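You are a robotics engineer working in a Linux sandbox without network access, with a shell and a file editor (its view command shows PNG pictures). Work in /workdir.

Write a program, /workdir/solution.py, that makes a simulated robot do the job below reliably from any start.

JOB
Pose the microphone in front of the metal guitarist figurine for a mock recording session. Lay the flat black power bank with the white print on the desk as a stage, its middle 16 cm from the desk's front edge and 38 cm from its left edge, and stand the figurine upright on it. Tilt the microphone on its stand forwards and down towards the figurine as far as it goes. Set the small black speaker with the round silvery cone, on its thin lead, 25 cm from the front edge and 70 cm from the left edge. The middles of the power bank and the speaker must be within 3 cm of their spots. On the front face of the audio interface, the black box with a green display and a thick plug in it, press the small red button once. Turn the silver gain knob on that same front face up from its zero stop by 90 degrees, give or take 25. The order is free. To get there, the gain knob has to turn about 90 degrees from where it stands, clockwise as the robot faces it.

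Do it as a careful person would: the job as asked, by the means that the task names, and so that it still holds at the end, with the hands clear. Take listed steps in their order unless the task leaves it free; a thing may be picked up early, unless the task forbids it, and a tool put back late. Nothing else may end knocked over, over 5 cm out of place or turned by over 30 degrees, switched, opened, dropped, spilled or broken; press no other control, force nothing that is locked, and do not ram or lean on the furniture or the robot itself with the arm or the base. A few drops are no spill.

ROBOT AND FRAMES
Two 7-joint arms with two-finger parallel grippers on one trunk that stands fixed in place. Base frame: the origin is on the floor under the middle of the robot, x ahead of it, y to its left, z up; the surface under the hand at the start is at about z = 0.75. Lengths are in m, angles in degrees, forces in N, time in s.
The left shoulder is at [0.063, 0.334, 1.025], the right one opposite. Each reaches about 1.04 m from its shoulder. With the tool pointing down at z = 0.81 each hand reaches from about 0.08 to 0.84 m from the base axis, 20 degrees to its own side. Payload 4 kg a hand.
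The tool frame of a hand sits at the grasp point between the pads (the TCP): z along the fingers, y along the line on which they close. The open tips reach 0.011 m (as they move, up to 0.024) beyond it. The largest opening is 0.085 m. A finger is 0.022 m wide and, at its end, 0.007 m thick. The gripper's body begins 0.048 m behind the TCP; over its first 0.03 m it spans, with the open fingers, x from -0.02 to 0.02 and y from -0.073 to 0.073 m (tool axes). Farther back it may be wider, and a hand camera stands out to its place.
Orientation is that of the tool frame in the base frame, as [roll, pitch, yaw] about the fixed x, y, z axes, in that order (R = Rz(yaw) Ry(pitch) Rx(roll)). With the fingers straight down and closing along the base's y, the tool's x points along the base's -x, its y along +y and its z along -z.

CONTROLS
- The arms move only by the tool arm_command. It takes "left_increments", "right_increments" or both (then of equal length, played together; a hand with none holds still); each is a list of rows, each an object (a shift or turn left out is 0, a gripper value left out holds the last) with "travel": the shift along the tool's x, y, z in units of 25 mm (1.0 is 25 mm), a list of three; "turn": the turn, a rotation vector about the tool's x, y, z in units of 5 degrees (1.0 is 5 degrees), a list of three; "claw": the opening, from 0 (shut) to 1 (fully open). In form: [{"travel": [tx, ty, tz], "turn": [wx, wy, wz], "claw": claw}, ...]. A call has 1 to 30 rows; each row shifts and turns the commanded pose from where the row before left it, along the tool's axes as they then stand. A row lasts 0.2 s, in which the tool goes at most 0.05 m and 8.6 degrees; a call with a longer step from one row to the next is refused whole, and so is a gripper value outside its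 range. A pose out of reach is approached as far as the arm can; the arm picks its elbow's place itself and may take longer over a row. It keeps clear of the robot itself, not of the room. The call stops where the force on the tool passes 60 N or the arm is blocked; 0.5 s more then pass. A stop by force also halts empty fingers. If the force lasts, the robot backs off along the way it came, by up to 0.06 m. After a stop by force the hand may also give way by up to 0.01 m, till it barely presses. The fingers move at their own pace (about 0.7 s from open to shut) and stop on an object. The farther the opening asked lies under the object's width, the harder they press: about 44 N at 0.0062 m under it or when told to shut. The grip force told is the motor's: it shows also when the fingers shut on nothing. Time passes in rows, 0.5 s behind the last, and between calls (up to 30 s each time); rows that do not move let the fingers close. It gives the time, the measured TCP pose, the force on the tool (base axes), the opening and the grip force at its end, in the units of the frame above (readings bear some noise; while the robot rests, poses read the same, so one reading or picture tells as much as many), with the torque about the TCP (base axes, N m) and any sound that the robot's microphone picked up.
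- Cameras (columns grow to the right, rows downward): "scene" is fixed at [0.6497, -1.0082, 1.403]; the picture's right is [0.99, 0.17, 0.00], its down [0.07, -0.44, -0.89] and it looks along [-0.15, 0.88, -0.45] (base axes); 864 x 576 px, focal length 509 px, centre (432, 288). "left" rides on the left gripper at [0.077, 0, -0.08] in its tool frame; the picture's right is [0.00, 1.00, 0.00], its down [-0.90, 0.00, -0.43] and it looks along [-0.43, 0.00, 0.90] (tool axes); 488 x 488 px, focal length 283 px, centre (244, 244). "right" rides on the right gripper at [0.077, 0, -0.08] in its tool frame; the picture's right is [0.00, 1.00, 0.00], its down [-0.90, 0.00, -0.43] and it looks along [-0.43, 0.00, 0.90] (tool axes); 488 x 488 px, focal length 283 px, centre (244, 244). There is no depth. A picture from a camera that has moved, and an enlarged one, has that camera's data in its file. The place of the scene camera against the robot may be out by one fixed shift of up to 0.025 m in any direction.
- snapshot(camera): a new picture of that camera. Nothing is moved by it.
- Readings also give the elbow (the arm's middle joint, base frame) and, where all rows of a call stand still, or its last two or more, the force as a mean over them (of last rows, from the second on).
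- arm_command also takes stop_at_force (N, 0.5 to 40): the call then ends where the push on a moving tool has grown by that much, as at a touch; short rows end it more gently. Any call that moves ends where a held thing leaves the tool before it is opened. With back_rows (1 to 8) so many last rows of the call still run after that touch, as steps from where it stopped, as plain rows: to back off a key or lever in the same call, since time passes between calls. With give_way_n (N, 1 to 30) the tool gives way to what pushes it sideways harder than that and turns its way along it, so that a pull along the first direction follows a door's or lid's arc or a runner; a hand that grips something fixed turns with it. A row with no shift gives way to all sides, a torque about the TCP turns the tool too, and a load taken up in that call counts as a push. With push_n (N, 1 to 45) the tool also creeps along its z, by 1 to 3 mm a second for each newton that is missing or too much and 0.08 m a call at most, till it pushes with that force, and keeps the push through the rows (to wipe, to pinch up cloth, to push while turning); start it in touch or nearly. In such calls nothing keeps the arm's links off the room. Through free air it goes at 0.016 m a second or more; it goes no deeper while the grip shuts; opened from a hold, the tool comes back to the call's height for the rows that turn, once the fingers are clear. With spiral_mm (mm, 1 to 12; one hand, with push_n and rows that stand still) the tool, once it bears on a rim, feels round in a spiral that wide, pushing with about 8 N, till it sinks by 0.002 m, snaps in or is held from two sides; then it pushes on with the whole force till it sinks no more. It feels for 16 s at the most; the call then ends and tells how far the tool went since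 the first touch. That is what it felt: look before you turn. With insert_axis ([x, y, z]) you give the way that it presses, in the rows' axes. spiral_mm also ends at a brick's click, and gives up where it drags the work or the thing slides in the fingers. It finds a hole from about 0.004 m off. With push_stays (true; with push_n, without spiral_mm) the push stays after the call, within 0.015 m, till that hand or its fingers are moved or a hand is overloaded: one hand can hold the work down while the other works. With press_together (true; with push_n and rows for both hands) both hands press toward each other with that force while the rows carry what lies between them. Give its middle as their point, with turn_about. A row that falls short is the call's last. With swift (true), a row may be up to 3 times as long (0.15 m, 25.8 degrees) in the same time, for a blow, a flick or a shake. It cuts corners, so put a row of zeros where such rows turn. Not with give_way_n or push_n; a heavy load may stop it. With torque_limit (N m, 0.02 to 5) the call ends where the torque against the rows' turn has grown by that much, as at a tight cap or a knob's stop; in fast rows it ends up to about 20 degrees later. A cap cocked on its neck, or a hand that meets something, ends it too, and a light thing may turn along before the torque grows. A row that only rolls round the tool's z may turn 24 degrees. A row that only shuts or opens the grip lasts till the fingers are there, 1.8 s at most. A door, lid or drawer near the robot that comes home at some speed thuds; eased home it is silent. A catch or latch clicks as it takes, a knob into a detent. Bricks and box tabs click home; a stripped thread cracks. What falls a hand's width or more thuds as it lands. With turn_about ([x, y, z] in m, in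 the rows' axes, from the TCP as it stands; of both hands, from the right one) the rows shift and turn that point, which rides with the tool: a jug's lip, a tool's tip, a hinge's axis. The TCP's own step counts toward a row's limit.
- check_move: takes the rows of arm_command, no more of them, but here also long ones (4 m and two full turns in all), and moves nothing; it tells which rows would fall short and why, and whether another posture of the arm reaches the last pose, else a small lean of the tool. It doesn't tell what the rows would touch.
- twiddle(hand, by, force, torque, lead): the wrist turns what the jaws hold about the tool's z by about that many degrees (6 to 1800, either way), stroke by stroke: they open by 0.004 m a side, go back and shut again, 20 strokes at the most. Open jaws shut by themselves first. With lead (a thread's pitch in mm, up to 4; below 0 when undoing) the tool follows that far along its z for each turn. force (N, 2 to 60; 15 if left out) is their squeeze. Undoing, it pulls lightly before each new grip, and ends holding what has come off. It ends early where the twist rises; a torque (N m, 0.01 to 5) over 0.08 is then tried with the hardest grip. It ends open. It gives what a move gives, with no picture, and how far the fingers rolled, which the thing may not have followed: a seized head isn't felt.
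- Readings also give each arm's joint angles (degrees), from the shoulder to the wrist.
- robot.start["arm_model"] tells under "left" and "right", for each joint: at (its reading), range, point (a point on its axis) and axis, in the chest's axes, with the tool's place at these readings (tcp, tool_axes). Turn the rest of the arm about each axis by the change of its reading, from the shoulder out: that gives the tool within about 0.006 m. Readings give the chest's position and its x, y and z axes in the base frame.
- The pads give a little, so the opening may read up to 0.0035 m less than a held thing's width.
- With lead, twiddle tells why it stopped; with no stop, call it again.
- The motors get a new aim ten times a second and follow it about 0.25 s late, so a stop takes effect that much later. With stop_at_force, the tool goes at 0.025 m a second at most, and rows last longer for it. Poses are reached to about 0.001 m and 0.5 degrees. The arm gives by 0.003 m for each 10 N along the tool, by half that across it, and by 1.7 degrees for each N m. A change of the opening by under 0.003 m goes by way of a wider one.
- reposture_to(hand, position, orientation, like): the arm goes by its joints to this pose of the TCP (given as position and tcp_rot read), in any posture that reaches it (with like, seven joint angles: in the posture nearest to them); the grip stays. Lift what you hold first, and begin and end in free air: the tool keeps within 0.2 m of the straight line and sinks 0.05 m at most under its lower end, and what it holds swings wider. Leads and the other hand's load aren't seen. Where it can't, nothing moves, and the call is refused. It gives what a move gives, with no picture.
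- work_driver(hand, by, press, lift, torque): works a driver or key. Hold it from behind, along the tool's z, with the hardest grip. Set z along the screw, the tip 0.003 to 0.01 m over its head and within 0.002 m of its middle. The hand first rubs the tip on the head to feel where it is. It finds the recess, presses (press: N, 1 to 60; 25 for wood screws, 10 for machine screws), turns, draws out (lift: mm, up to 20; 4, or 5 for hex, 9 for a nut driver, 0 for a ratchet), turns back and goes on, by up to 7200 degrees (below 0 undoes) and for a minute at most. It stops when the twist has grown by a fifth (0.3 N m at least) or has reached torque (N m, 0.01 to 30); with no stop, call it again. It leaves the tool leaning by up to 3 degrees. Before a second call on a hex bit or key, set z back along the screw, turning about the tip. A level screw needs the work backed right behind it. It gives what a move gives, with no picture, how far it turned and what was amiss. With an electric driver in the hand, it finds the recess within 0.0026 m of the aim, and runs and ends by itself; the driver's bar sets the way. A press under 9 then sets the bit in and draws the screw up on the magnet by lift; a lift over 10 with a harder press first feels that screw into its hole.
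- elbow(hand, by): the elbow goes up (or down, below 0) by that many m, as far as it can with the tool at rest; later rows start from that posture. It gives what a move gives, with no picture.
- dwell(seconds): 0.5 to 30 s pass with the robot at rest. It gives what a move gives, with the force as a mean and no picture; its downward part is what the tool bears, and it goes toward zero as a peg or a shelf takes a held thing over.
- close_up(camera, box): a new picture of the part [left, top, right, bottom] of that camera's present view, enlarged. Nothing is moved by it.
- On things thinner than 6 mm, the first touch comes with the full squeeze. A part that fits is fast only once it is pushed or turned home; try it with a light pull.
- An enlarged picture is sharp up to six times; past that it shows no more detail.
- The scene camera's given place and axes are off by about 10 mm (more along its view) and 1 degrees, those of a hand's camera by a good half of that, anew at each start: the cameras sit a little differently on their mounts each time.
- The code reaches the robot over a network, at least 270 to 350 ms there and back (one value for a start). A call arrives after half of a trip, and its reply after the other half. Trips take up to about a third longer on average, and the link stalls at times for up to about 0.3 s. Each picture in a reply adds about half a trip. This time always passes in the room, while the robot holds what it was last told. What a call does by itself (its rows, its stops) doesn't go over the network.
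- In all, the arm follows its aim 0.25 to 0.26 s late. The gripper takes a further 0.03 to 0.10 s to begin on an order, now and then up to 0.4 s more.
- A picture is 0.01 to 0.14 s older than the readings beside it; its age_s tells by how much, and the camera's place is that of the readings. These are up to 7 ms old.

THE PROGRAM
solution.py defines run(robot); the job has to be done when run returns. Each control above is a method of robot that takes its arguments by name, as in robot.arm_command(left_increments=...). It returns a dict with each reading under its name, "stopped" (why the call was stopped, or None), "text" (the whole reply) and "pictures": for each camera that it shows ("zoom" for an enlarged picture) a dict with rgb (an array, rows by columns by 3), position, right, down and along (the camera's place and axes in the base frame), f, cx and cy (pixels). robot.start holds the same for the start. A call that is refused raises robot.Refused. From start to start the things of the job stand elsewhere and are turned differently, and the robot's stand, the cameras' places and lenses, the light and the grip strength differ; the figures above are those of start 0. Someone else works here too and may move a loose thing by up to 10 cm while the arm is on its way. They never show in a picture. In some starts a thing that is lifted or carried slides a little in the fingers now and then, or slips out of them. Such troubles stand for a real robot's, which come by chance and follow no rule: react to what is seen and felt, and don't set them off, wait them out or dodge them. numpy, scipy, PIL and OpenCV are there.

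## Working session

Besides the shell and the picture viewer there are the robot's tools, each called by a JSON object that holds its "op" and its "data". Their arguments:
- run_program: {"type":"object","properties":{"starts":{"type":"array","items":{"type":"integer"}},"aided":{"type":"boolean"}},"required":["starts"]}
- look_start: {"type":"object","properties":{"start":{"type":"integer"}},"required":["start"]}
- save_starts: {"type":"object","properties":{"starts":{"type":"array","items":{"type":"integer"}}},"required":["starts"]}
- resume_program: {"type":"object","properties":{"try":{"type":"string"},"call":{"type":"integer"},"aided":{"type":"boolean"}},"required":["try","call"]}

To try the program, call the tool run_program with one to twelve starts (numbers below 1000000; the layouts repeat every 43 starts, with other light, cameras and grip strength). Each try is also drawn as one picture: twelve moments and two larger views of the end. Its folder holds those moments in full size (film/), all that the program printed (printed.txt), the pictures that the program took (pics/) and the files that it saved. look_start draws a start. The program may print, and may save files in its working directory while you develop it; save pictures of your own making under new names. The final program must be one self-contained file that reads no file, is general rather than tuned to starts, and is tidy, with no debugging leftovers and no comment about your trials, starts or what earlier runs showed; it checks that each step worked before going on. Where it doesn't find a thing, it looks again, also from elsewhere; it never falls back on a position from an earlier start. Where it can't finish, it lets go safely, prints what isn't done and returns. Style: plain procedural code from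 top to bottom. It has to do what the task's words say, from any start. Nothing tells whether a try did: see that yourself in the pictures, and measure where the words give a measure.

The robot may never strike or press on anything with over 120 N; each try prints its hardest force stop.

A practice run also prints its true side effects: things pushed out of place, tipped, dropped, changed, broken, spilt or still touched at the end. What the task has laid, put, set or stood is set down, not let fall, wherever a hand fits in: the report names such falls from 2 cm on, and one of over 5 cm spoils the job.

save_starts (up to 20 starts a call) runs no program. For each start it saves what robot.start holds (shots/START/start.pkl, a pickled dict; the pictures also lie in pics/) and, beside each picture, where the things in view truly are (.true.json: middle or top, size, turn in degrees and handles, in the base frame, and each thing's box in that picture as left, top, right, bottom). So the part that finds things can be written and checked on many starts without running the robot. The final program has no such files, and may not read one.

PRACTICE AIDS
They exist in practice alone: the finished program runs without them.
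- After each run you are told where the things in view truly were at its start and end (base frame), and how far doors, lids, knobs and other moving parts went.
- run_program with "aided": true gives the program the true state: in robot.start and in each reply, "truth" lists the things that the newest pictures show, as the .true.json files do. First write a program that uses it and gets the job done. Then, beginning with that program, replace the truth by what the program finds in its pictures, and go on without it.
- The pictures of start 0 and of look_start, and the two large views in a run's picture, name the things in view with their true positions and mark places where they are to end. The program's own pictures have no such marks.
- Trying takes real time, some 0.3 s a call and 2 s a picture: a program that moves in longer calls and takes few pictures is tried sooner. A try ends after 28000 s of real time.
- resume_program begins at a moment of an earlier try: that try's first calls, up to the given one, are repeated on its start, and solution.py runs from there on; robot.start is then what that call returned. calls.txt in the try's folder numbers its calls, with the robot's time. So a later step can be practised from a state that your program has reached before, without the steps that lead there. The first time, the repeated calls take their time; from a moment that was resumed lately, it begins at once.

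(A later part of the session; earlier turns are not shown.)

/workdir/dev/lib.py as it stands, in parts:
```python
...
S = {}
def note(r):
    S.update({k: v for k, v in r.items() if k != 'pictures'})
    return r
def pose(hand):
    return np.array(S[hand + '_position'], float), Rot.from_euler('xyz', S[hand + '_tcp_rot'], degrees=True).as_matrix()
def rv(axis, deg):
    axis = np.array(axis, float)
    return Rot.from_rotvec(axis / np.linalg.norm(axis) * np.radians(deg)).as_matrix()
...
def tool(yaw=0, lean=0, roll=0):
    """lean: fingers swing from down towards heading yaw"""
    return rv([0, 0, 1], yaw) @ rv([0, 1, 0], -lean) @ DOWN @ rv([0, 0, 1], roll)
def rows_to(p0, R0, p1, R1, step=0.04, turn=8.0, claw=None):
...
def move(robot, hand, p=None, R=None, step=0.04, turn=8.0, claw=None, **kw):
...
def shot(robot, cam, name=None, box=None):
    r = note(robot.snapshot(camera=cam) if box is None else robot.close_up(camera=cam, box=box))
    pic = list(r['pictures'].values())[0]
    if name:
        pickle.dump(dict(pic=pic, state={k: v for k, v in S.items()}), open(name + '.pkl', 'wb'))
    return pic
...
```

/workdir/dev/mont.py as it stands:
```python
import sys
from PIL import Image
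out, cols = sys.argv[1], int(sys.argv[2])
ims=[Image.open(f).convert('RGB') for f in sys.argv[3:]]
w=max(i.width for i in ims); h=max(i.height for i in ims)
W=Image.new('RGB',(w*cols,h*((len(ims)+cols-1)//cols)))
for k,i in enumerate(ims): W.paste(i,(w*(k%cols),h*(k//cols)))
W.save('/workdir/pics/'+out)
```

View /workdir/pics/a.png

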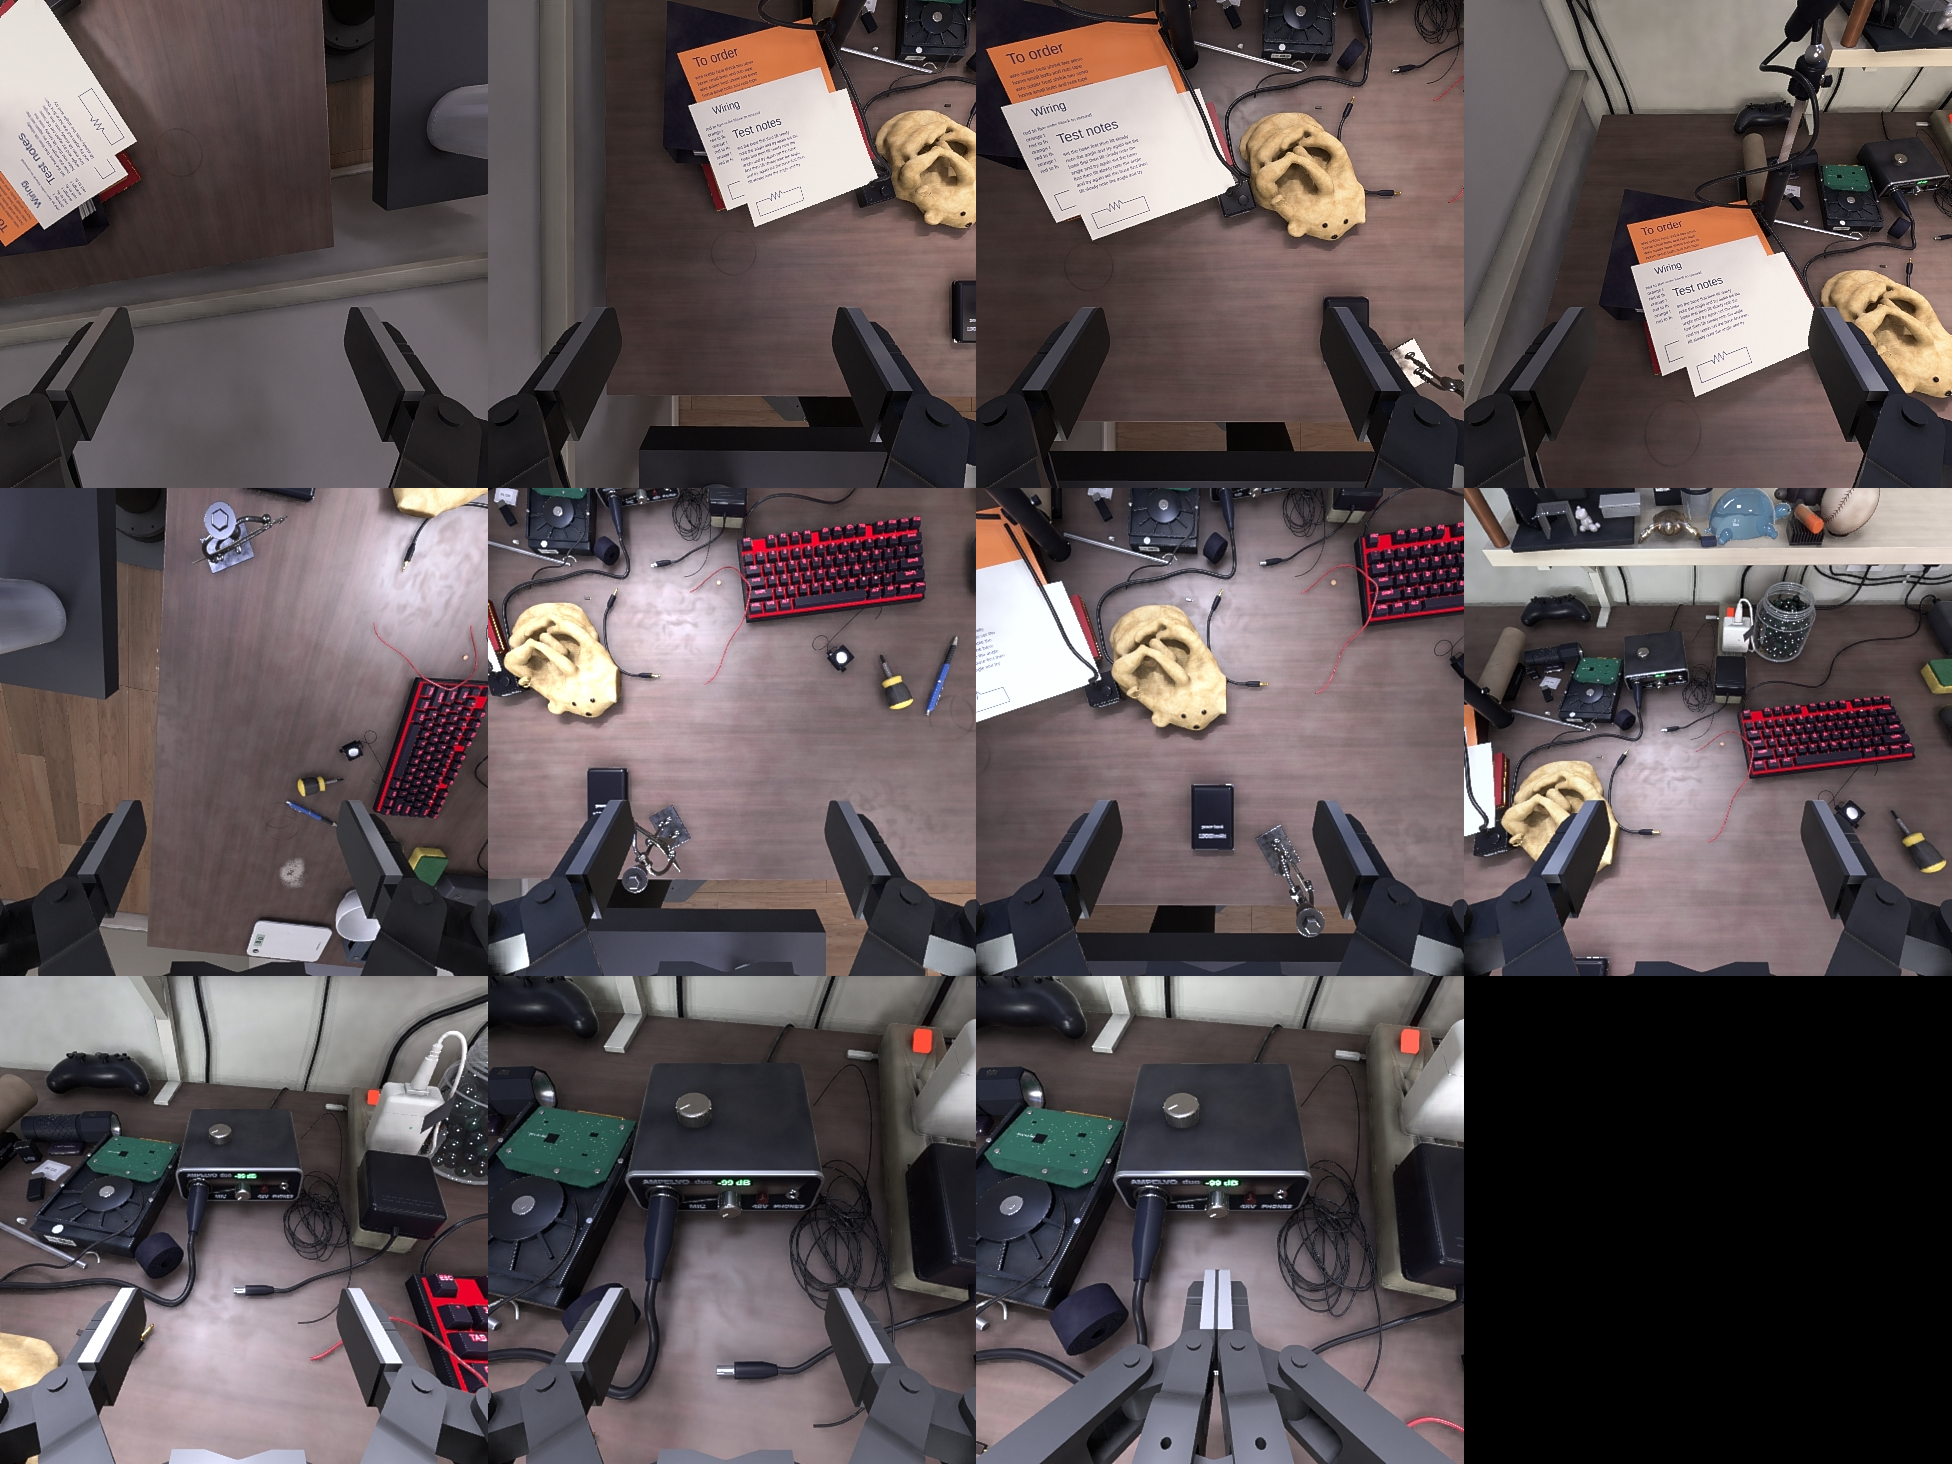

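View /workdir/pics/b.png

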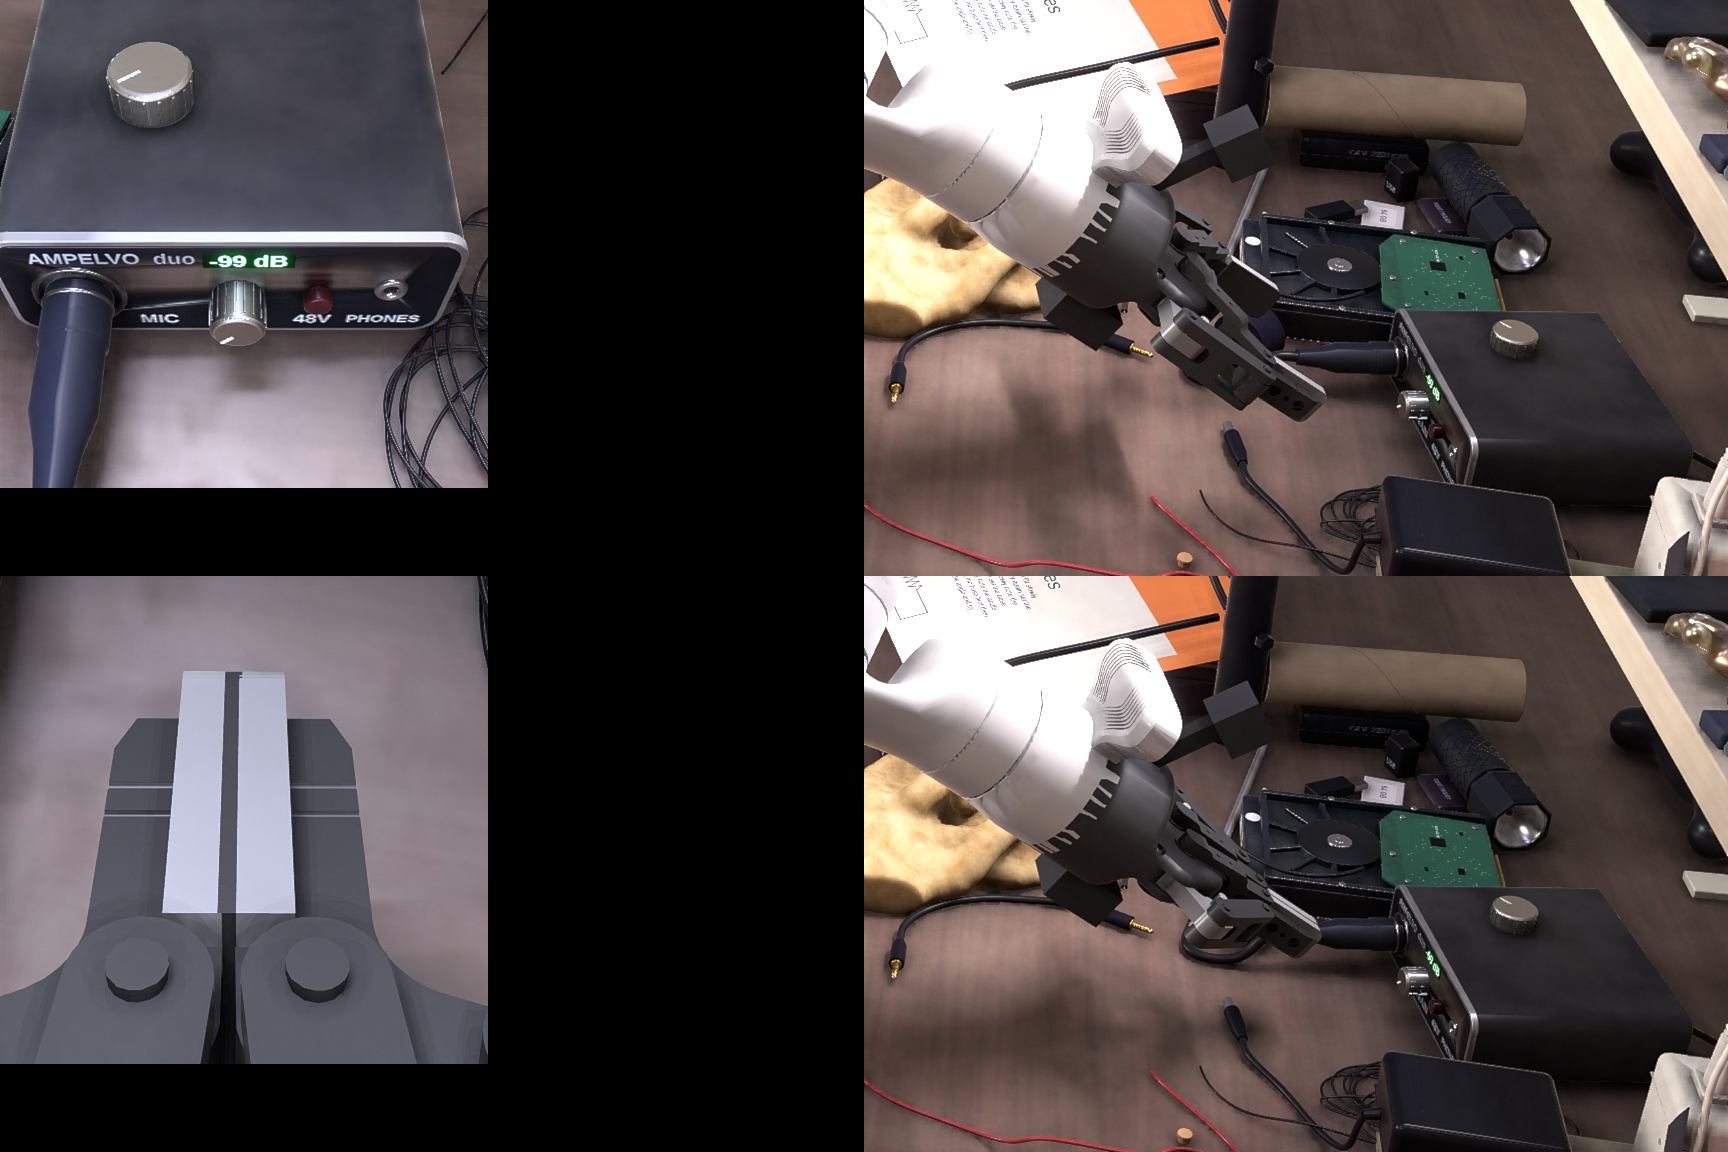

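```bash
cd /workdir; cat > dev/cal0.py <<'EOF'
import pickle, numpy as np, cv2, itertools, time, sys
from scipy.spatial.transform import Rotation as Rot
from scipy.optimize import least_squares
D='runs/003_start0/'
def load(n):
    d=pickle.load(open(D+n+'.pkl','rb')); p=d['pic']
    return dict(rgb=p['rgb'],p=np.array(p['position']),R=Rot.from_matrix(np.array([p['right'],p['down'],p['along']]).T).as_matrix(),f=p['f'],c=np.array([p['cx'],p['cy']])-0.5,hand=n[0],st=d['state'],n=n,raw=p)
V=[load(n) for n in ['left%d'%i for i in range(5)]+['right%d'%i for i in range(7)]]
print({k:v for k,v in V[1]['raw'].items() if k!='rgb'})
print({k:v for k,v in load('right6z')['raw'].items() if k!='rgb'})
for v in V:
    h='left' if v['hand']=='l' else 'right'
    Rt=Rot.from_euler('xyz',v['st'][h+'_tcp_rot'],degrees=True).as_matrix()
    print(v['n'],(Rt.T@(v['p']-v['st'][h+'_position'])).round(4),Rot.from_matrix(Rt.T@v['R']).as_euler('xyz',degrees=True).round(2))
sift=cv2.SIFT_create(contrastThreshold=0.02,enable_precise_upscale=True)
mask=np.full((488,488),255,np.uint8)
cv2.fillPoly(mask,[np.array([[0,370],[100,290],[165,290],[165,370],[130,460],[358,460],[320,370],[320,290],[385,290],[488,370],[488,488],[0,488]])],0)
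t=time.time()
for v in V:
    k,d=sift.detectAndCompute(cv2.cvtColor(v['rgb'],cv2.COLOR_RGB2GRAY),mask)
    v['kp']=np.array([x.pt for x in k]); v['d']=d
    v['ray']=np.c_[(v['kp']-v['c'])/v['f'],np.ones(len(k))]
def cam(v,x):
    x=x[:6] if v['hand']=='l' else x[6:12]
    return v['p']+v['R']@x[:3], v['R']@Rot.from_rotvec(x[3:]).as_matrix()
def und(r,v,x):
    if len(x)==12: return r
    k=x[12:14] if v['hand']=='l' else x[14:16]
    r=r.copy(); r[:,:2]*=(1+k[0]+k[1]*(r[:,:2]**2).sum(1))[:,None]; return r
def epi(a,b,ra,rb,x):
    pa,Ra=cam(a,x); pb,Rb=cam(b,x)
    A=und(ra,a,x)@Ra.T; B=und(rb,b,x)@Rb.T; t=pb-pa
    nA=np.cross(t,A); nB=np.cross(t,B)
    return 283*(nA*B).sum(1)/np.sqrt(((nA@Rb)[:,:2]**2).sum(1)+((nB@Ra)[:,:2]**2).sum(1))
P=[]
bf=cv2.BFMatcher()
for a,b in itertools.combinations(V,2):
    m=[(x.queryIdx,x.trainIdx) for x,y in bf.knnMatch(a['d'],b['d'],k=2) if x.distance<0.75*y.distance]
    if not m: continue
    m=np.array(m); ra,rb=a['ray'][m[:,0]],b['ray'][m[:,1]]
    ok=abs(epi(a,b,ra,rb,np.zeros(12)))<15
    if ok.sum()>8: P.append((a,b,ra[ok],rb[ok]))
print(time.time()-t)
def solve(P,n=12):
    x=np.zeros(n)
    for sc in (3,1,0.4):
        r=least_squares(lambda x:np.concatenate([epi(*p,x) for p in P]+[x/0.02*0.3]),x,loss='cauchy',f_scale=sc,x_scale=0.01); x=r.x
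    sd=np.sqrt(np.diag(np.linalg.inv(r.jac.T@r.jac)))*0.3
    print((x*1000).round(2)); print('   sd',(sd*1000).round(2), np.median(abs(r.fun)))
    return x
np.set_printoptions(suppress=True,linewidth=200)
x=solve(P); solve(P,16)
for p in P:
    e=epi(*p,x); print(p[0]['n'],p[1]['n'],len(e),(abs(e)<1).sum(),np.median(e).round(2),np.median(abs(e)).round(2))
solve([p for p in P if p[0]['n'][-1] in '0123' and p[1]['n'][-1] in '0123'])
solve([p for p in P if p[0]['hand']==p[1]['hand']])
np.save('dev/x0.npy',x)
EOF
python3 dev/cal0.py
```

```text
{'position': array([0.3868, 0.2548, 1.2305]), 'right': array([-0.9849,  0.1729,  0.0015]), 'down': array([0.1569, 0.89  , 0.4282]), 'along': array([ 0.0727,  0.422 , -0.9037]), 'f': 283.0, 'cx': 244.0, 'cy': 244.0, 'age_s': 0.031}
{'position': array([ 0.7913, -0.1688,  0.922 ]), 'right': array([ 0.1579, -0.9874, -0.0015]), 'down': array([-0.8612, -0.137 , -0.4894]), 'along': array([ 0.483 ,  0.0785, -0.8721]), 'f': 690.5, 'cx': 244.0, 'cy': 351.4, 'age_s': 0.042}
left0 [ 0.0771 -0.0007 -0.0805] [-2.553e+01  7.000e-02  9.003e+01]
left1 [ 0.0777 -0.0004 -0.0803] [-25.65  -0.11  89.96]
left2 [ 0.0763  0.0008 -0.08  ] [-2.53e+01  1.00e-02  9.02e+01]
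left3 [ 0.0771  0.0008 -0.0799] [-2.545e+01 -1.000e-02  9.002e+01]
left4 [ 0.077   0.0009 -0.0804] [-2.541e+01 -7.000e-02  9.006e+01]
right0 [ 0.0763  0.0006 -0.0788] [-2.551e+01  7.000e-02  9.001e+01]
right1 [ 0.0786  0.0007 -0.0789] [-25.38   0.1   90.  ]
right2 [ 0.0767 -0.0002 -0.0783] [-2.544e+01 -4.000e-02  9.002e+01]
right3 [ 0.0768 -0.0001 -0.0793] [-25.41  -0.19  90.02]
right4 [ 0.0765 -0.0009 -0.0792] [-2.54e+01 -4.00e-02  9.00e+01]
right5 [ 0.0757 -0.0009 -0.0789] [-2.554e+01 -3.000e-02  9.004e+01]
right6 [ 0.0761 -0.001  -0.0782] [-2.552e+01 -2.000e-02  9.002e+01]
0.643796443939209
[  2.27  -1.94   3.7   -1.88  -6.12   3.17   1.97  -7.75  -8.32 -11.07  -5.38  -1.75]
   sd [0.35 0.24 0.13 0.46 0.69 0.31 0.26 0.21 0.13 0.35 0.4  0.29] 0.3334963825110371
[  2.03  -2.34   1.21  -2.79  -5.57   2.92   2.16  -7.88 -10.19 -11.37  -5.67  -1.93  -6.03  -0.36  -3.56  -1.27]
   sd [0.36 0.26 0.69 0.52 0.7  0.3  0.26 0.22 0.52 0.38 0.4  0.3  1.64 0.91 1.07 0.83] 0.327656347805408
left0 left2 19 16 0.01 0.26
left0 left3 36 27 -0.06 0.42
left0 left4 19 15 0.05 0.24
left0 right0 51 41 -0.0 0.27
left0 right1 14 10 0.13 0.44
left0 right3 18 16 0.22 0.41
left0 right4 13 11 0.04 0.23
left1 left2 22 16 0.34 0.38
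left1 left3 30 29 -0.01 0.09
left1 left4 29 24 -0.03 0.3
left1 right0 10 5 -0.89 0.93
left2 left3 82 68 -0.0 0.23
left2 left4 59 55 0.04 0.11
left2 right0 14 9 -0.42 0.55
left2 right3 15 11 0.15 0.23
left3 left4 52 43 -0.07 0.28
left3 right0 29 13 -0.39 1.11
left3 right2 15 9 -0.31 0.74
left3 right3 70 55 0.05 0.32
left3 right6 11 1 12.87 12.87
left4 right0 16 12 -0.04 0.3
left4 right3 10 8 -0.02 0.13
right0 right1 18 13 -0.06 0.26
right0 right2 26 22 0.02 0.26
right0 right3 28 22 0.12 0.34
right0 right4 45 31 -0.15 0.39
right0 right5 17 13 -0.04 0.38
right1 right2 27 20 0.01 0.33
right1 right3 9 4 0.18 1.36
right1 right4 33 22 0.07 0.26
right2 right3 91 52 0.36 0.61
right2 right4 148 117 0.05 0.21
right2 right5 18 13 0.04 0.53
right3 right4 36 24 0.2 0.45
right3 right5 19 14 0.35 0.68
right4 right5 35 29 0.09 0.43
right4 right6 12 8 -0.21 0.62
right5 right6 57 40 0.1 0.4
[ 2.41 -1.56  5.77 -0.25 -6.52  3.53  2.63 -6.38 -7.23 -8.34 -6.39 -1.99]
   sd [0.54 0.22 0.8  0.25 0.98 0.38 0.43 0.37 0.74 0.58 0.66 0.43] 0.3649469440159486
[  2.02  -1.03   3.65  -0.15  -5.58   4.     1.57  -8.29  -8.36 -11.6   -4.73  -1.76]
   sd [0.42 0.14 0.15 0.27 0.87 0.43 0.28 0.28 0.15 0.45 0.42 0.39] 0.306145227975587
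```

```bash
cd /workdir; cat >> dev/cal0.py <<'EOF'
am=pickle.load(open('shots/0/start.pkl','rb'))['arm_model']
def fk(m,q):
    R=np.eye(3); t=np.zeros(3)
    for a,p,at,qq in zip(m['axis'],m['point'],m['at'],q):
        a=np.array(a)/np.linalg.norm(a); r=Rot.from_rotvec(a*np.radians(qq-at)).as_matrix()
        t=t+R@(np.array(p)-r@p); R=R@r
    return R@m['tcp']+t+[0,0,1.0248], R@np.array(m['tool_axes']).T
for v in V:
    h='left' if v['hand']=='l' else 'right'
    Rt=Rot.from_euler('xyz',v['st'][h+'_tcp_rot'],degrees=True).as_matrix()
    p,R=fk(am[h],v['st'][h+'_joint angles'])
    Rn=Rot.from_euler('xyz',[-25.5,0,90],degrees=True).as_matrix()
    print(v['n'],((v['p']-v['st'][h+'_position']-Rt@[0.077,0,-0.08])*1000).round(1), ((p-v['st'][h+'_position'])*1000).round(1), v['st'][h+'_tcp_rot'], Rot.from_matrix(v['R']@(Rt@Rn).T).as_rotvec(degrees=True).round(2),Rot.from_matrix(v['R']@(R@Rn).T).as_rotvec(degrees=True).round(2))
EOF
python3 dev/cal0.py | tail -12
```

```text
left0 [-0.1 -0.7  0.5] [-0.1  0.4  0.2] [-180.0, 0.0, -180.0] [ 0.07 -0.03 -0.03] [ 0.04 -0.    0.01]
left1 [ 0.3 -0.7  0.3] [ 0.  -0.1 -0.1] [179.8, -0.3, -100.0] [ 0.13 -0.14  0.04] [ 0.16 -0.12  0.01]
left2 [-0.6 -0.8 -0.3] [ 0.4  0.3 -0.2] [-179.6, -25.2, 0.0] [ 0.07 -0.2  -0.19] [ 0.04 -0.16 -0.2 ]
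left3 [ 0.2 -0.8 -0. ] [ 0.3 -0.6  0. ] [180.0, -25.3, 0.0] [ 0.01 -0.05 -0.01] [-0.02  0.   -0.  ]
left4 [-0.3 -0.9  0.3] [0.2 0.1 0.2] [-180.0, -54.8, -0.2] [ 0.09 -0.09  0.02] [ 0.1  -0.01  0.01]
right0 [ 0.7  0.6 -1.2] [ 0.1 -0.1 -0.2] [180.0, 0.0, -180.0] [ 0.07 -0.01 -0.01] [ 0.06 -0.01 -0.  ]
right1 [ 0.4  1.7 -1.1] [0.  0.3 0.5] [180.0, 0.1, 100.1] [ 0.14 -0.07 -0.  ] [0.14 0.01 0.04]
right2 [ 0.4  0.2 -1.6] [-0.1  0.  -0. ] [-179.9, -25.0, 0.0] [ 0.05 -0.06  0.  ] [ 0.05 -0.01  0.  ]
right3 [ 0.1  0.1 -0.7] [-0.3 -0.3  0.3] [179.9, -24.9, -0.1] [ 0.18 -0.09  0.06] [ 0.14 -0.08  0.1 ]
right4 [ 0.4  0.9 -0.9] [-0.4  0.5  0.1] [-179.6, -55.0, -0.4] [ 0.02 -0.1   0.04] [-0.03 -0.08 -0.01]
right5 [ 0.3  1.  -1.7] [ 0.3 -0.1  0.4] [179.7, -65.2, 9.4] [0.04 0.04 0.01] [0.01 0.06 0.08]
right6 [ 0.8  1.1 -1.7] [-0.4  0.5 -0. ] [-179.9, -54.8, 9.0] [0.03 0.03 0.  ] [ 0.06 -0.01 -0.02]
```

```bash
cd /workdir; cat >> dev/lib.py <<'EOF'
def claw(robot, hand, w):
    r = note(robot.arm_command(**{hand + '_increments': [{'claw': w / 0.085}]}))
    print('claw', w, S[hand + '_width'], S[hand + '_grip_force'], S[hand + '_contact_force'], S[hand + '_ft_torque'], r['stopped'])
def extra(r):
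    print('   |', [l for l in r['text'].split('\n') if not l.startswith(('left_', 'right_', 'chest', 'clock'))])
def swing(robot, hand, point, axis, deg, per=4, **kw):
    p0, R0 = pose(hand)
    n = int(np.ceil(abs(deg) / per)); rows = []
    p, R = p0, R0
    for i in range(1, n + 1):
        Q = rv(axis, deg * i / n)
        p1, R1 = point + Q @ (p0 - point), Q @ R0
        rows += rows_to(p, R, p1, R1); p, R = p1, R1
    r = note(robot.arm_command(**{hand + '_increments': rows}, **kw))
    p1, R1 = pose(hand)
    print(f"t={S['clock']:.1f} swing", deg, round(np.degrees(Rot.from_matrix(R1.T @ R0).magnitude()), 1), ((p1 - p) * 1000).round(1), 'F', S[hand + '_contact_force'], 'T', S[hand + '_ft_torque'], 'w', S[hand + '_width'], 'q', S[hand + '_joint angles'], r['stopped'])
    extra(r)
    return r
EOF
cat > dev/e3.py <<'EOF'
def run(robot):
    note(robot.start)
    T = {t['name']: t for t in S['truth']}
    k = np.array([0.891,-0.153,0.774]); b = np.array([0.899,-0.174,0.774])
    a = np.array([0.987, 0.160, 0])
    R = tool(9.2, 55, 180)
    edge = R @ [0.011, 0, 0.0245]
    move(robot, 'right', b - edge - a * 0.03, R)
    move(robot, 'right', b - edge - a * 0.010, R)
    shot(robot, 'right', 'b0', box=[164, 200, 324, 360])
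    for i in range(12):
        r = move(robot, 'right', pose('right')[0] + a * 0.001, R); extra(r)
        if -np.dot(S['right_contact_force'], a) > 10: break
    shot(robot, 'right', 'b1', box=[164, 200, 324, 360])
    print(S['truth'])
    shot(robot, 'scene', box=[480, 300, 720, 460])
    r = move(robot, 'right', b - edge - a * 0.04, R); extra(r)
    shot(robot, 'right', 'b2', box=[164, 180, 324, 340])
    claw(robot, 'right', 0.024)
    Q = rv(a, -22); R1 = Q @ R
    pg = k - Q @ edge + a * 0.001
    move(robot, 'right', pg - a * 0.02, R1)
    move(robot, 'right', pg, R1, step=0.004, stop_at_force=4)
    shot(robot, 'right', 'k0', box=[164, 200, 324, 360])
    shot(robot, 'scene', box=[480, 300, 720, 460])
    claw(robot, 'right', 0.012)
    swing(robot, 'right', k, a, 45)
    shot(robot, 'right', 'k1', box=[164, 200, 324, 360])
    print(S['truth'])
    shot(robot, 'scene', box=[480, 300, 720, 460])
    claw(robot, 'right', 0.024)
    swing(robot, 'right', k, a, -45)
    claw(robot, 'right', 0.012)
    swing(robot, 'right', k, a, 45)
    claw(robot, 'right', 0.024)
    move(robot, 'right', pose('right')[0] - a * 0.02)
    move(robot, 'right', k - a * 0.08 + [0, 0, 0.02], R)
    shot(robot, 'right', 'k2', box=[184, 160, 304, 280])
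EOF
cat dev/lib.py dev/e3.py > solution.py
```

```text
(no output)
```

{"op": "resume_program", "data": {"try": "003_start0", "call": 24, "aided": true}}

```text
start 0: the program ran to its end; ended at 81 s after 36 calls; force stops 0; side effects: none; picture: runs/004_start0/film.png
truly, at the start (base frame, m): power bank middle [0.405, -0.089, 0.76], turned -90.0 degrees; desk front strip top [0.405, -0.35, 0.75], turned -90.0 degrees; guitarist figurine middle [0.363, -0.19, 0.839], turned 5.0 degrees; microphone middle [0.806, 0.145, 1.135], turned to -20.0 degrees (shut -25.0, open 25.0); gain knob middle [0.891, -0.153, 0.774], turned to 0.0 degrees (shut 0.0, open 270.0); small speaker middle [0.639, -0.478, 0.758], turned -139.0 degrees
truly, at the end (base frame, m): power bank middle [0.405, -0.089, 0.76], turned -90.0 degrees; desk front strip top [0.405, -0.35, 0.75], turned -90.0 degrees; guitarist figurine middle [0.363, -0.19, 0.839], turned 5.0 degrees; microphone middle [0.806, 0.145, 1.135], turned to -20.0 degrees (shut -25.0, open 25.0); phantom power button middle [0.899, -0.173, 0.774], slid to -0.0 (shut 0.0, open 0.003); gain knob middle [0.891, -0.152, 0.774], turned to 88.7 degrees (shut 0.0, open 270.0); small speaker middle [0.639, -0.478, 0.758], turned -139.0 degrees; barrel plug middle [0.797, -0.178, 0.754], turned -80.0 degrees; cable strap roll middle [0.817, -0.093, 0.768], turned -20.0 degrees; microphone plug middle [0.869, -0.11, 0.773], turned -83.0 degrees; adapter cord middle [0.825, -0.247, 0.76]; coiled thin wire middle [0.881, -0.223, 0.752]; thin wire middle [0.865, -0.248, 0.752]; tangled thin wire middle [0.883, -0.236, 0.754]; jack plug middle [0.74, -0.097, 0.755], turned -25.0 degrees; tangled thin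 wire middle [0.922, -0.235, 0.755]
truly, parts that move: microphone turns from -25 (shut) to 25 (open) degrees: -20 at the start, -20 to -20 on the way, -20 at the end; gain knob turns from 0 (shut) to 270 (open) degrees: 0 at the start, 0 to 88.8 on the way, 88.7 at the end; head thumb screw turns from 0 (shut) to 180 (open) degrees: 0 at the start, 0 to 0 on the way, 0 at the end; microphone pole slides from 0 (shut) to 60 (open) mm: -0 at the start, -0 to -0 on the way, -0 at the end; mute button slides from 0 (shut) to 3 (open) mm: -0 at the start, -0 to -0 on the way, -0 at the end; tilde key slides from 0 (shut) to 4 (open) mm: -0 at the start, -0 to -0 on the way, -0 at the end; tab key slides from 0 (shut) to 4 (open) mm: -0 at the start, -0 to -0 on the way, -0 at the end; volume knob turns from 0 (shut) to 270 (open) degrees: 0 at the start, 0 to 0 on the way, 0 at the end
e plug', 'centre': [0.869, -0.109, 0.773], 'size': [0.019, 0.021, 0.071], 'yaw': -84.0, 'tilt': 91, 'foot_top_z': [0.762, 0.785]}, {'name': 'coiled thin wire', 'centre': [0.881, -0.223, 0.752], 'corners': [[0.914, -0.23, 0.753], [0.912, -0.211, 0.751], [0.845, -0.212, 0.752], [0.855, -0.24, 0.752]], 'top_z': 0.756}, {'name': 'barrel plug', 'centre': [0.797, -0.178, 0.754], 'size': [0.034, 0.009, 0.009], 'yaw': -80.0, 'tilt': 1, 'foot_top_z': [0.75, 0.759]}, {'name': 'cable strap roll', 'centre': [0.817, -0.094, 0.768], 'size': [0.035, 0.02, 0.035], 'yaw': -20.0, 'tilt': 0, 'foot_top_z': [0.75, 0.785]}, {'name': 'tangled thin wire', 'centre': [0.883, -0.236, 0.754], 'corners': [[0.912, -0.253, 0.752], [0.913, -0.21, 0.754], [0.835, -0.233, 0.753], [0.856, -0.257, 0.753]], 'top_z': 0.757}, {'name': 'audio interface', 'centre': [0.954, -0.14, 0.773], 'size': [0.126, 0.046, 0.112], 'yaw': -82.0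, 'tilt': 90, 'foot_top_z': [0.75, 0.796]}, {'name': 'volume knob', 'centre': [0.945, -0.12, 0.802], 'handles': [[0.945, -0.12, 0.803]], 'moves': 'turns', 'axis': [0.0, 0.0, -1.0], 'pivot': [0.945, -0.12, 0.796], 'now': 0.0, 'shut_open': [0.0, 270.0]}, {'name': 'thin wire', 'centre': [0.865, -0.248, 0.752], 'corners': [[0.944, -0.241, 0.751], [0.952, -0.216, 0.751], [0.777, -0.216, 0.751], [0.787, -0.241, 0.751]], 'top_z': 0.757}, {'name': 'tangled thin wire', 'centre': [0.922, -0.235, 0.755], 'corners': [[0.961, -0.238, 0.751], [0.934, -0.209, 0.751], [0.889, -0.231, 0.76], [0.897, -0.246, 0.757]], 'top_z': 0.76}]
claw 0.024 0.0244 0.0 [0.2, 0.3, 0.6] [-0.01, 0.01, 0.0] None
t=71.6 swing -45 45.0 [-0.1 -0.3  3. ] F [-0.1, -0.5, 2.7] T [0.05, 0.07, 0.01] w 0.0244 q [11.7, 67.8, -15.8, 75.8, 128.6, 35.7, -107.6] None
   | ["right joints allow a turn about the tool's z of: [140.0, -360.0]"]
claw 0.012 0.0138 12.5 [-2.2, 2.3, 2.8] [0.1, 0.05, 0.14] None
t=76.3 swing 45 44.9 [ 0.   0.1 -0.4] F [-3.1, 0.8, 1.3] T [0.03, -0.07, 0.06] w 0.0138 q [-17.9, 77.8, -49.5, 77.6, 159.8, 19.1, -134.2] None
   | ["right joints allow a turn about the tool's z of: [140.0, -330.0]"]
claw 0.024 0.0243 0.2 [1.0, 0.1, -0.4] [-0.01, 0.01, 0.0] None
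t=78.8 right -> [ 0.8446 -0.1643  0.7814] err [-0.4  1.   0.8] 0.1 F [-1.0, 0.9, -0.5] T [0.0, 0.0, -0.03] w 0.0243 q [-19.9, 77.6, -51.2, 82.3, 160.6, 22.9, -134.1] None []
t=80.5 right -> [ 0.8125 -0.166   0.7937] err [ 0.5 -0.2 -0.3] 0.42 F [1.1, -0.2, -0.3] T [-0.02, -0.03, -0.01] w 0.0243 q [-7.0, 65.9, -36.0, 90.3, 147.5, 35.4, -124.8] None []
```

```bash
cd /workdir/runs/004_start0; grep -v "^\[{" printed.txt | cut -c1-260; python3 - <<'EOF'
for l in open('printed.txt'):
    if l.startswith('[{'):
        for t in eval(l):
            if t['name'] in ('phantom power button','gain knob','audio interface','cable strap roll','microphone plug'): print(t)
        print([t['name'] for t in eval(l)])
EOF
cd pics; python3 /workdir/dev/mont.py b.png 3 *_zoom.png
```

```text
t=36.4 right -> [ 0.8439 -0.1823  0.7778] err [ 0.5  0.7 -1.2] 0.47 F [0.0, 0.2, 0.0] T [-0.01, 0.02, 0.03] w 0.0001 q [-3.0, 66.2, -25.4, 83.9, 154.0, 27.2, -136.3] None []
t=37.6 right -> [ 0.8622 -0.1804  0.7794] err [-0.9 -0.6  0.4] 0.3 F [0.5, 0.4, -0.1] T [-0.04, -0.02, 0.01] w 0.0001 q [-0.6, 66.5, -22.1, 79.4, 150.8, 23.4, -135.9] None []
t=39.3 right -> [ 0.8629 -0.1801  0.78  ] err [-0.3  0.1  0.6] 0.28 F [-0.1, 0.1, 0.2] T [0.0, -0.03, 0.02] w 0.0001 q [-0.5, 66.4, -22.0, 79.2, 150.6, 23.1, -135.8] None []
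   | ["right joints allow a turn about the tool's z of: [150.0, -350.0]"]
t=40.4 right -> [ 0.8634 -0.1802  0.7805] err [-0.5 -0.3  0.5] 0.5 F [0.1, -0.3, 1.1] T [0.0, -0.04, 0.01] w 0.0001 q [-1.3, 66.8, -23.1, 79.5, 152.3, 23.8, -136.0] None []
   | ["right joints allow a turn about the tool's z of: [150.0, -350.0]"]
t=41.4 right -> [ 0.8644 -0.1803  0.78  ] err [ 0.  -0.3 -0.5] 0.28 F [0.6, 0.8, -0.3] T [-0.01, -0.01, -0.03] w 0.0001 q [-0.5, 66.5, -21.9, 78.9, 150.4, 22.9, -135.6] None []
   | ["right joints allow a turn about the tool's z of: [150.0, -350.0]"]
t=42.5 right -> [ 0.8659 -0.1785  0.7794] err [ 0.5  1.6 -0.6] 0.32 F [-0.3, 1.1, -0.6] T [-0.03, 0.02, -0.03] w 0.0001 q [-0.7, 66.8, -22.2, 78.5, 150.9, 22.6, -135.4] None []
   | ["right joints allow a turn about the tool's z of: [150.0, -350.0]"]
t=43.5 right -> [ 0.8664 -0.1786  0.7796] err [-0.5 -0.3  0.2] 0.45 F [0.8, 0.5, -0.5] T [-0.03, -0.03, 0.01] w 0.0001 q [-0.7, 67.0, -22.6, 78.7, 151.1, 23.7, -135.7] None []
   | ["right joints allow a turn about the tool's z of: [150.0, -350.0]"]
t=44.6 right -> [ 0.8676 -0.1786  0.7794] err [ 0.2 -0.2 -0.2] 0.22 F [0.9, -0.3, -0.5] T [-0.01, 0.0, -0.04] w 0.0001 q [-0.2, 66.8, -21.7, 78.1, 150.0, 22.6, -135.2] None []
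   | ["right joints allow a turn about the tool's z of: [150.0, -350.0]"]
t=45.7 right -> [ 0.868  -0.1792  0.7803] err [-0.6 -0.8  0.9] 0.32 F [-0.1, 0.3, -0.1] T [0.0, -0.02, 0.02] w 0.0001 q [-0.7, 66.8, -22.1, 78.0, 150.6, 22.2, -135.1] None []
   | ["right joints allow a turn about the tool's z of: [150.0, -350.0]"]
t=46.8 right -> [ 0.869  -0.1791  0.7798] err [ 0.  -0.1 -0.5] 0.32 F [1.0, 0.2, -0.8] T [0.01, 0.04, 0.01] w 0.0001 q [-0.2, 66.9, -21.7, 77.8, 149.7, 22.3, -135.0] None []
   | ["right joints allow a turn about the tool's z of: [150.0, -350.0]"]
t=47.9 right -> [ 0.8701 -0.1793  0.7805] err [ 0.1 -0.4  0.7] 0.32 F [0.1, -0.2, 0.5] T [-0.01, 0.03, -0.02] w 0.0001 q [-0.6, 67.0, -22.0, 77.5, 150.3, 21.8, -134.8] None []
   | ["right joints allow a turn about the tool's z of: [150.0, -350.0]"]
t=48.9 right -> [ 0.8705 -0.1784  0.7812] err [-0.6  0.7  0.7] 0.46 F [-0.4, -0.1, -0.1] T [0.04, 0.03, -0.01] w 0.0001 q [-0.5, 67.1, -22.3, 77.6, 150.3, 22.9, -135.0] None []
   | ["right joints allow a turn about the tool's z of: [150.0, -350.0]"]
t=50.0 right -> [ 0.8713 -0.1788  0.781 ] err [-0.2 -0.6 -0.2] 0.36 F [-1.3, -0.5, 0.0] T [0.0, -0.01, -0.01] w 0.0001 q [-0.5, 66.9, -21.9, 77.2, 149.9, 21.5, -134.5] None []
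   | ["right joints allow a turn about the tool's z of: [150.0, -350.0]"]
t=51.1 right -> [ 0.8722 -0.1783  0.781 ] err [-0.1  0.3  0. ] 0.32 F [-2.6, -1.0, -0.2] T [0.02, 0.01, 0.0] w 0.0001 q [0.1, 67.0, -21.4, 76.9, 148.9, 21.7, -134.4] None []
   | ["right joints allow a turn about the tool's z of: [150.0, -350.0]", 'heard: click']
t=53.9 right -> [ 0.835  -0.185   0.7781] err [ 1.5 -0.4 -0.9] 0.25 F [0.1, 0.7, 0.4] T [0.04, 0.01, 0.02] w 0.0001 q [-3.1, 65.3, -24.9, 86.0, 154.9, 28.0, -137.9] None []
   | ["right joints allow a turn about the tool's z of: [140.0, -350.0]"]
claw 0.024 0.024 0.1 [-0.5, 0.4, -0.2] [0.03, 0.0, -0.01] None
t=57.9 right -> [ 0.8465 -0.1597  0.7782] err [ 0.6 -1.3 -0.5] 0.13 F [0.4, -1.6, 0.2] T [0.0, -0.02, 0.04] w 0.024 q [17.8, 65.5, -4.7, 79.9, 130.6, 32.0, -119.3] None []
t=60.2 right -> [ 0.8642 -0.1558  0.781 ] err [-1.4 -0.6  2.3] 0.4 F [-1.0, -1.7, 2.1] T [0.12, 0.15, 0.16] w 0.0235 q [17.9, 66.4, -3.8, 75.6, 127.1, 28.7, -115.3] stopped in row 5 (right hand): the force on the tool changed by as much as was asked; the comma
claw 0.012 0.015 17.5 [-1.5, -0.9, 3.4] [0.23, 0.2, 0.12] None
t=65.7 swing 45 44.8 [ 0.1  0.7 -0.7] F [-0.4, 1.5, 3.0] T [0.01, -0.09, 0.09] w 0.015 q [-17.0, 77.3, -48.0, 77.3, 161.8, 19.0, -137.8] None
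   | ["right joints allow a turn about the tool's z of: [140.0, -330.0]"]
claw 0.024 0.0244 0.0 [0.2, 0.3, 0.6] [-0.01, 0.01, 0.0] None
t=71.6 swing -45 45.0 [-0.1 -0.3  3. ] F [-0.1, -0.5, 2.7] T [0.05, 0.07, 0.01] w 0.0244 q [11.7, 67.8, -15.8, 75.8, 128.6, 35.7, -107.6] None
   | ["right joints allow a turn about the tool's z of: [140.0, -360.0]"]
claw 0.012 0.0138 12.5 [-2.2, 2.3, 2.8] [0.1, 0.05, 0.14] None
t=76.3 swing 45 44.9 [ 0.   0.1 -0.4] F [-3.1, 0.8, 1.3] T [0.03, -0.07, 0.06] w 0.0138 q [-17.9, 77.8, -49.5, 77.6, 159.8, 19.1, -134.2] None
   | ["right joints allow a turn about the tool's z of: [140.0, -330.0]"]
claw 0.024 0.0243 0.2 [1.0, 0.1, -0.4] [-0.01, 0.01, 0.0] None
t=78.8 right -> [ 0.8446 -0.1643  0.7814] err [-0.4  1.   0.8] 0.1 F [-1.0, 0.9, -0.5] T [0.0, 0.0, -0.03] w 0.0243 q [-19.9, 77.6, -51.2, 82.3, 160.6, 22.9, -134.1] None []
t=80.5 right -> [ 0.8125 -0.166   0.7937] err [ 0.5 -0.2 -0.3] 0.42 F [1.1, -0.2, -0.3] T [-0.02, -0.03, -0.01] w 0.0243 q [-7.0, 65.9, -36.0, 90.3, 147.5, 35.4, -124.8] None []
{'name': 'phantom power button', 'centre': [0.9, -0.173, 0.774], 'handles': [[0.897, -0.174, 0.774]], 'moves': 'slides', 'axis': [0.99, 0.16, 0.0], 'now': 0.0013, 'shut_open': [0.0, 0.003]}
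{'name': 'gain knob', 'centre': [0.891, -0.153, 0.774], 'handles': [[0.89, -0.153, 0.774]], 'moves': 'turns', 'axis': [0.99, 0.16, 0.0], 'pivot': [0.897, -0.152, 0.774], 'now': 0.0, 'shut_open': [0.0, 270.0]}
{'name': 'microphone plug', 'centre': [0.868, -0.112, 0.774], 'size': [0.019, 0.021, 0.071], 'yaw': -81.0, 'tilt': 90, 'foot_top_z': [0.763, 0.784]}
{'name': 'audio interface', 'centre': [0.953, -0.14, 0.773], 'size': [0.126, 0.046, 0.112], 'yaw': -81.0, 'tilt': 90, 'foot_top_z': [0.75, 0.796]}
['power bank', 'desk front strip', 'guitarist figurine', 'microphone', 'phantom power button', 'gain knob', 'small speaker', 'coiled thin wire', 'tangled thin wire', 'microphone plug', 'thin wire', 'barrel plug', 'tangled thin wire', 'adapter cord', 'audio interface', 'volume knob']
{'name': 'phantom power button', 'centre': [0.899, -0.173, 0.774], 'handles': [[0.896, -0.173, 0.774]], 'moves': 'slides', 'axis': [0.99, 0.14, 0.0], 'now': -0.0, 'shut_open': [0.0, 0.003]}
{'name': 'gain knob', 'centre': [0.891, -0.151, 0.774], 'handles': [[0.89, -0.152, 0.774]], 'moves': 'turns', 'axis': [0.99, 0.14, 0.0], 'pivot': [0.898, -0.151, 0.774], 'now': 44.4, 'shut_open': [0.0, 270.0]}
{'name': 'microphone plug', 'centre': [0.869, -0.109, 0.773], 'size': [0.019, 0.021, 0.071], 'yaw': -84.0, 'tilt': 91, 'foot_top_z': [0.762, 0.785]}
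{'name': 'cable strap roll', 'centre': [0.817, -0.094, 0.768], 'size': [0.035, 0.02, 0.035], 'yaw': -20.0, 'tilt': 0, 'foot_top_z': [0.75, 0.785]}
{'name': 'audio interface', 'centre': [0.954, -0.14, 0.773], 'size': [0.126, 0.046, 0.112], 'yaw': -82.0, 'tilt': 90, 'foot_top_z': [0.75, 0.796]}
['power bank', 'desk front strip', 'guitarist figurine', 'microphone', 'phantom power button', 'gain knob', 'small speaker', 'microphone plug', 'coiled thin wire', 'barrel plug', 'cable strap roll', 'tangled thin wire', 'audio interface', 'volume knob', 'thin wire', 'tangled thin wire']
```

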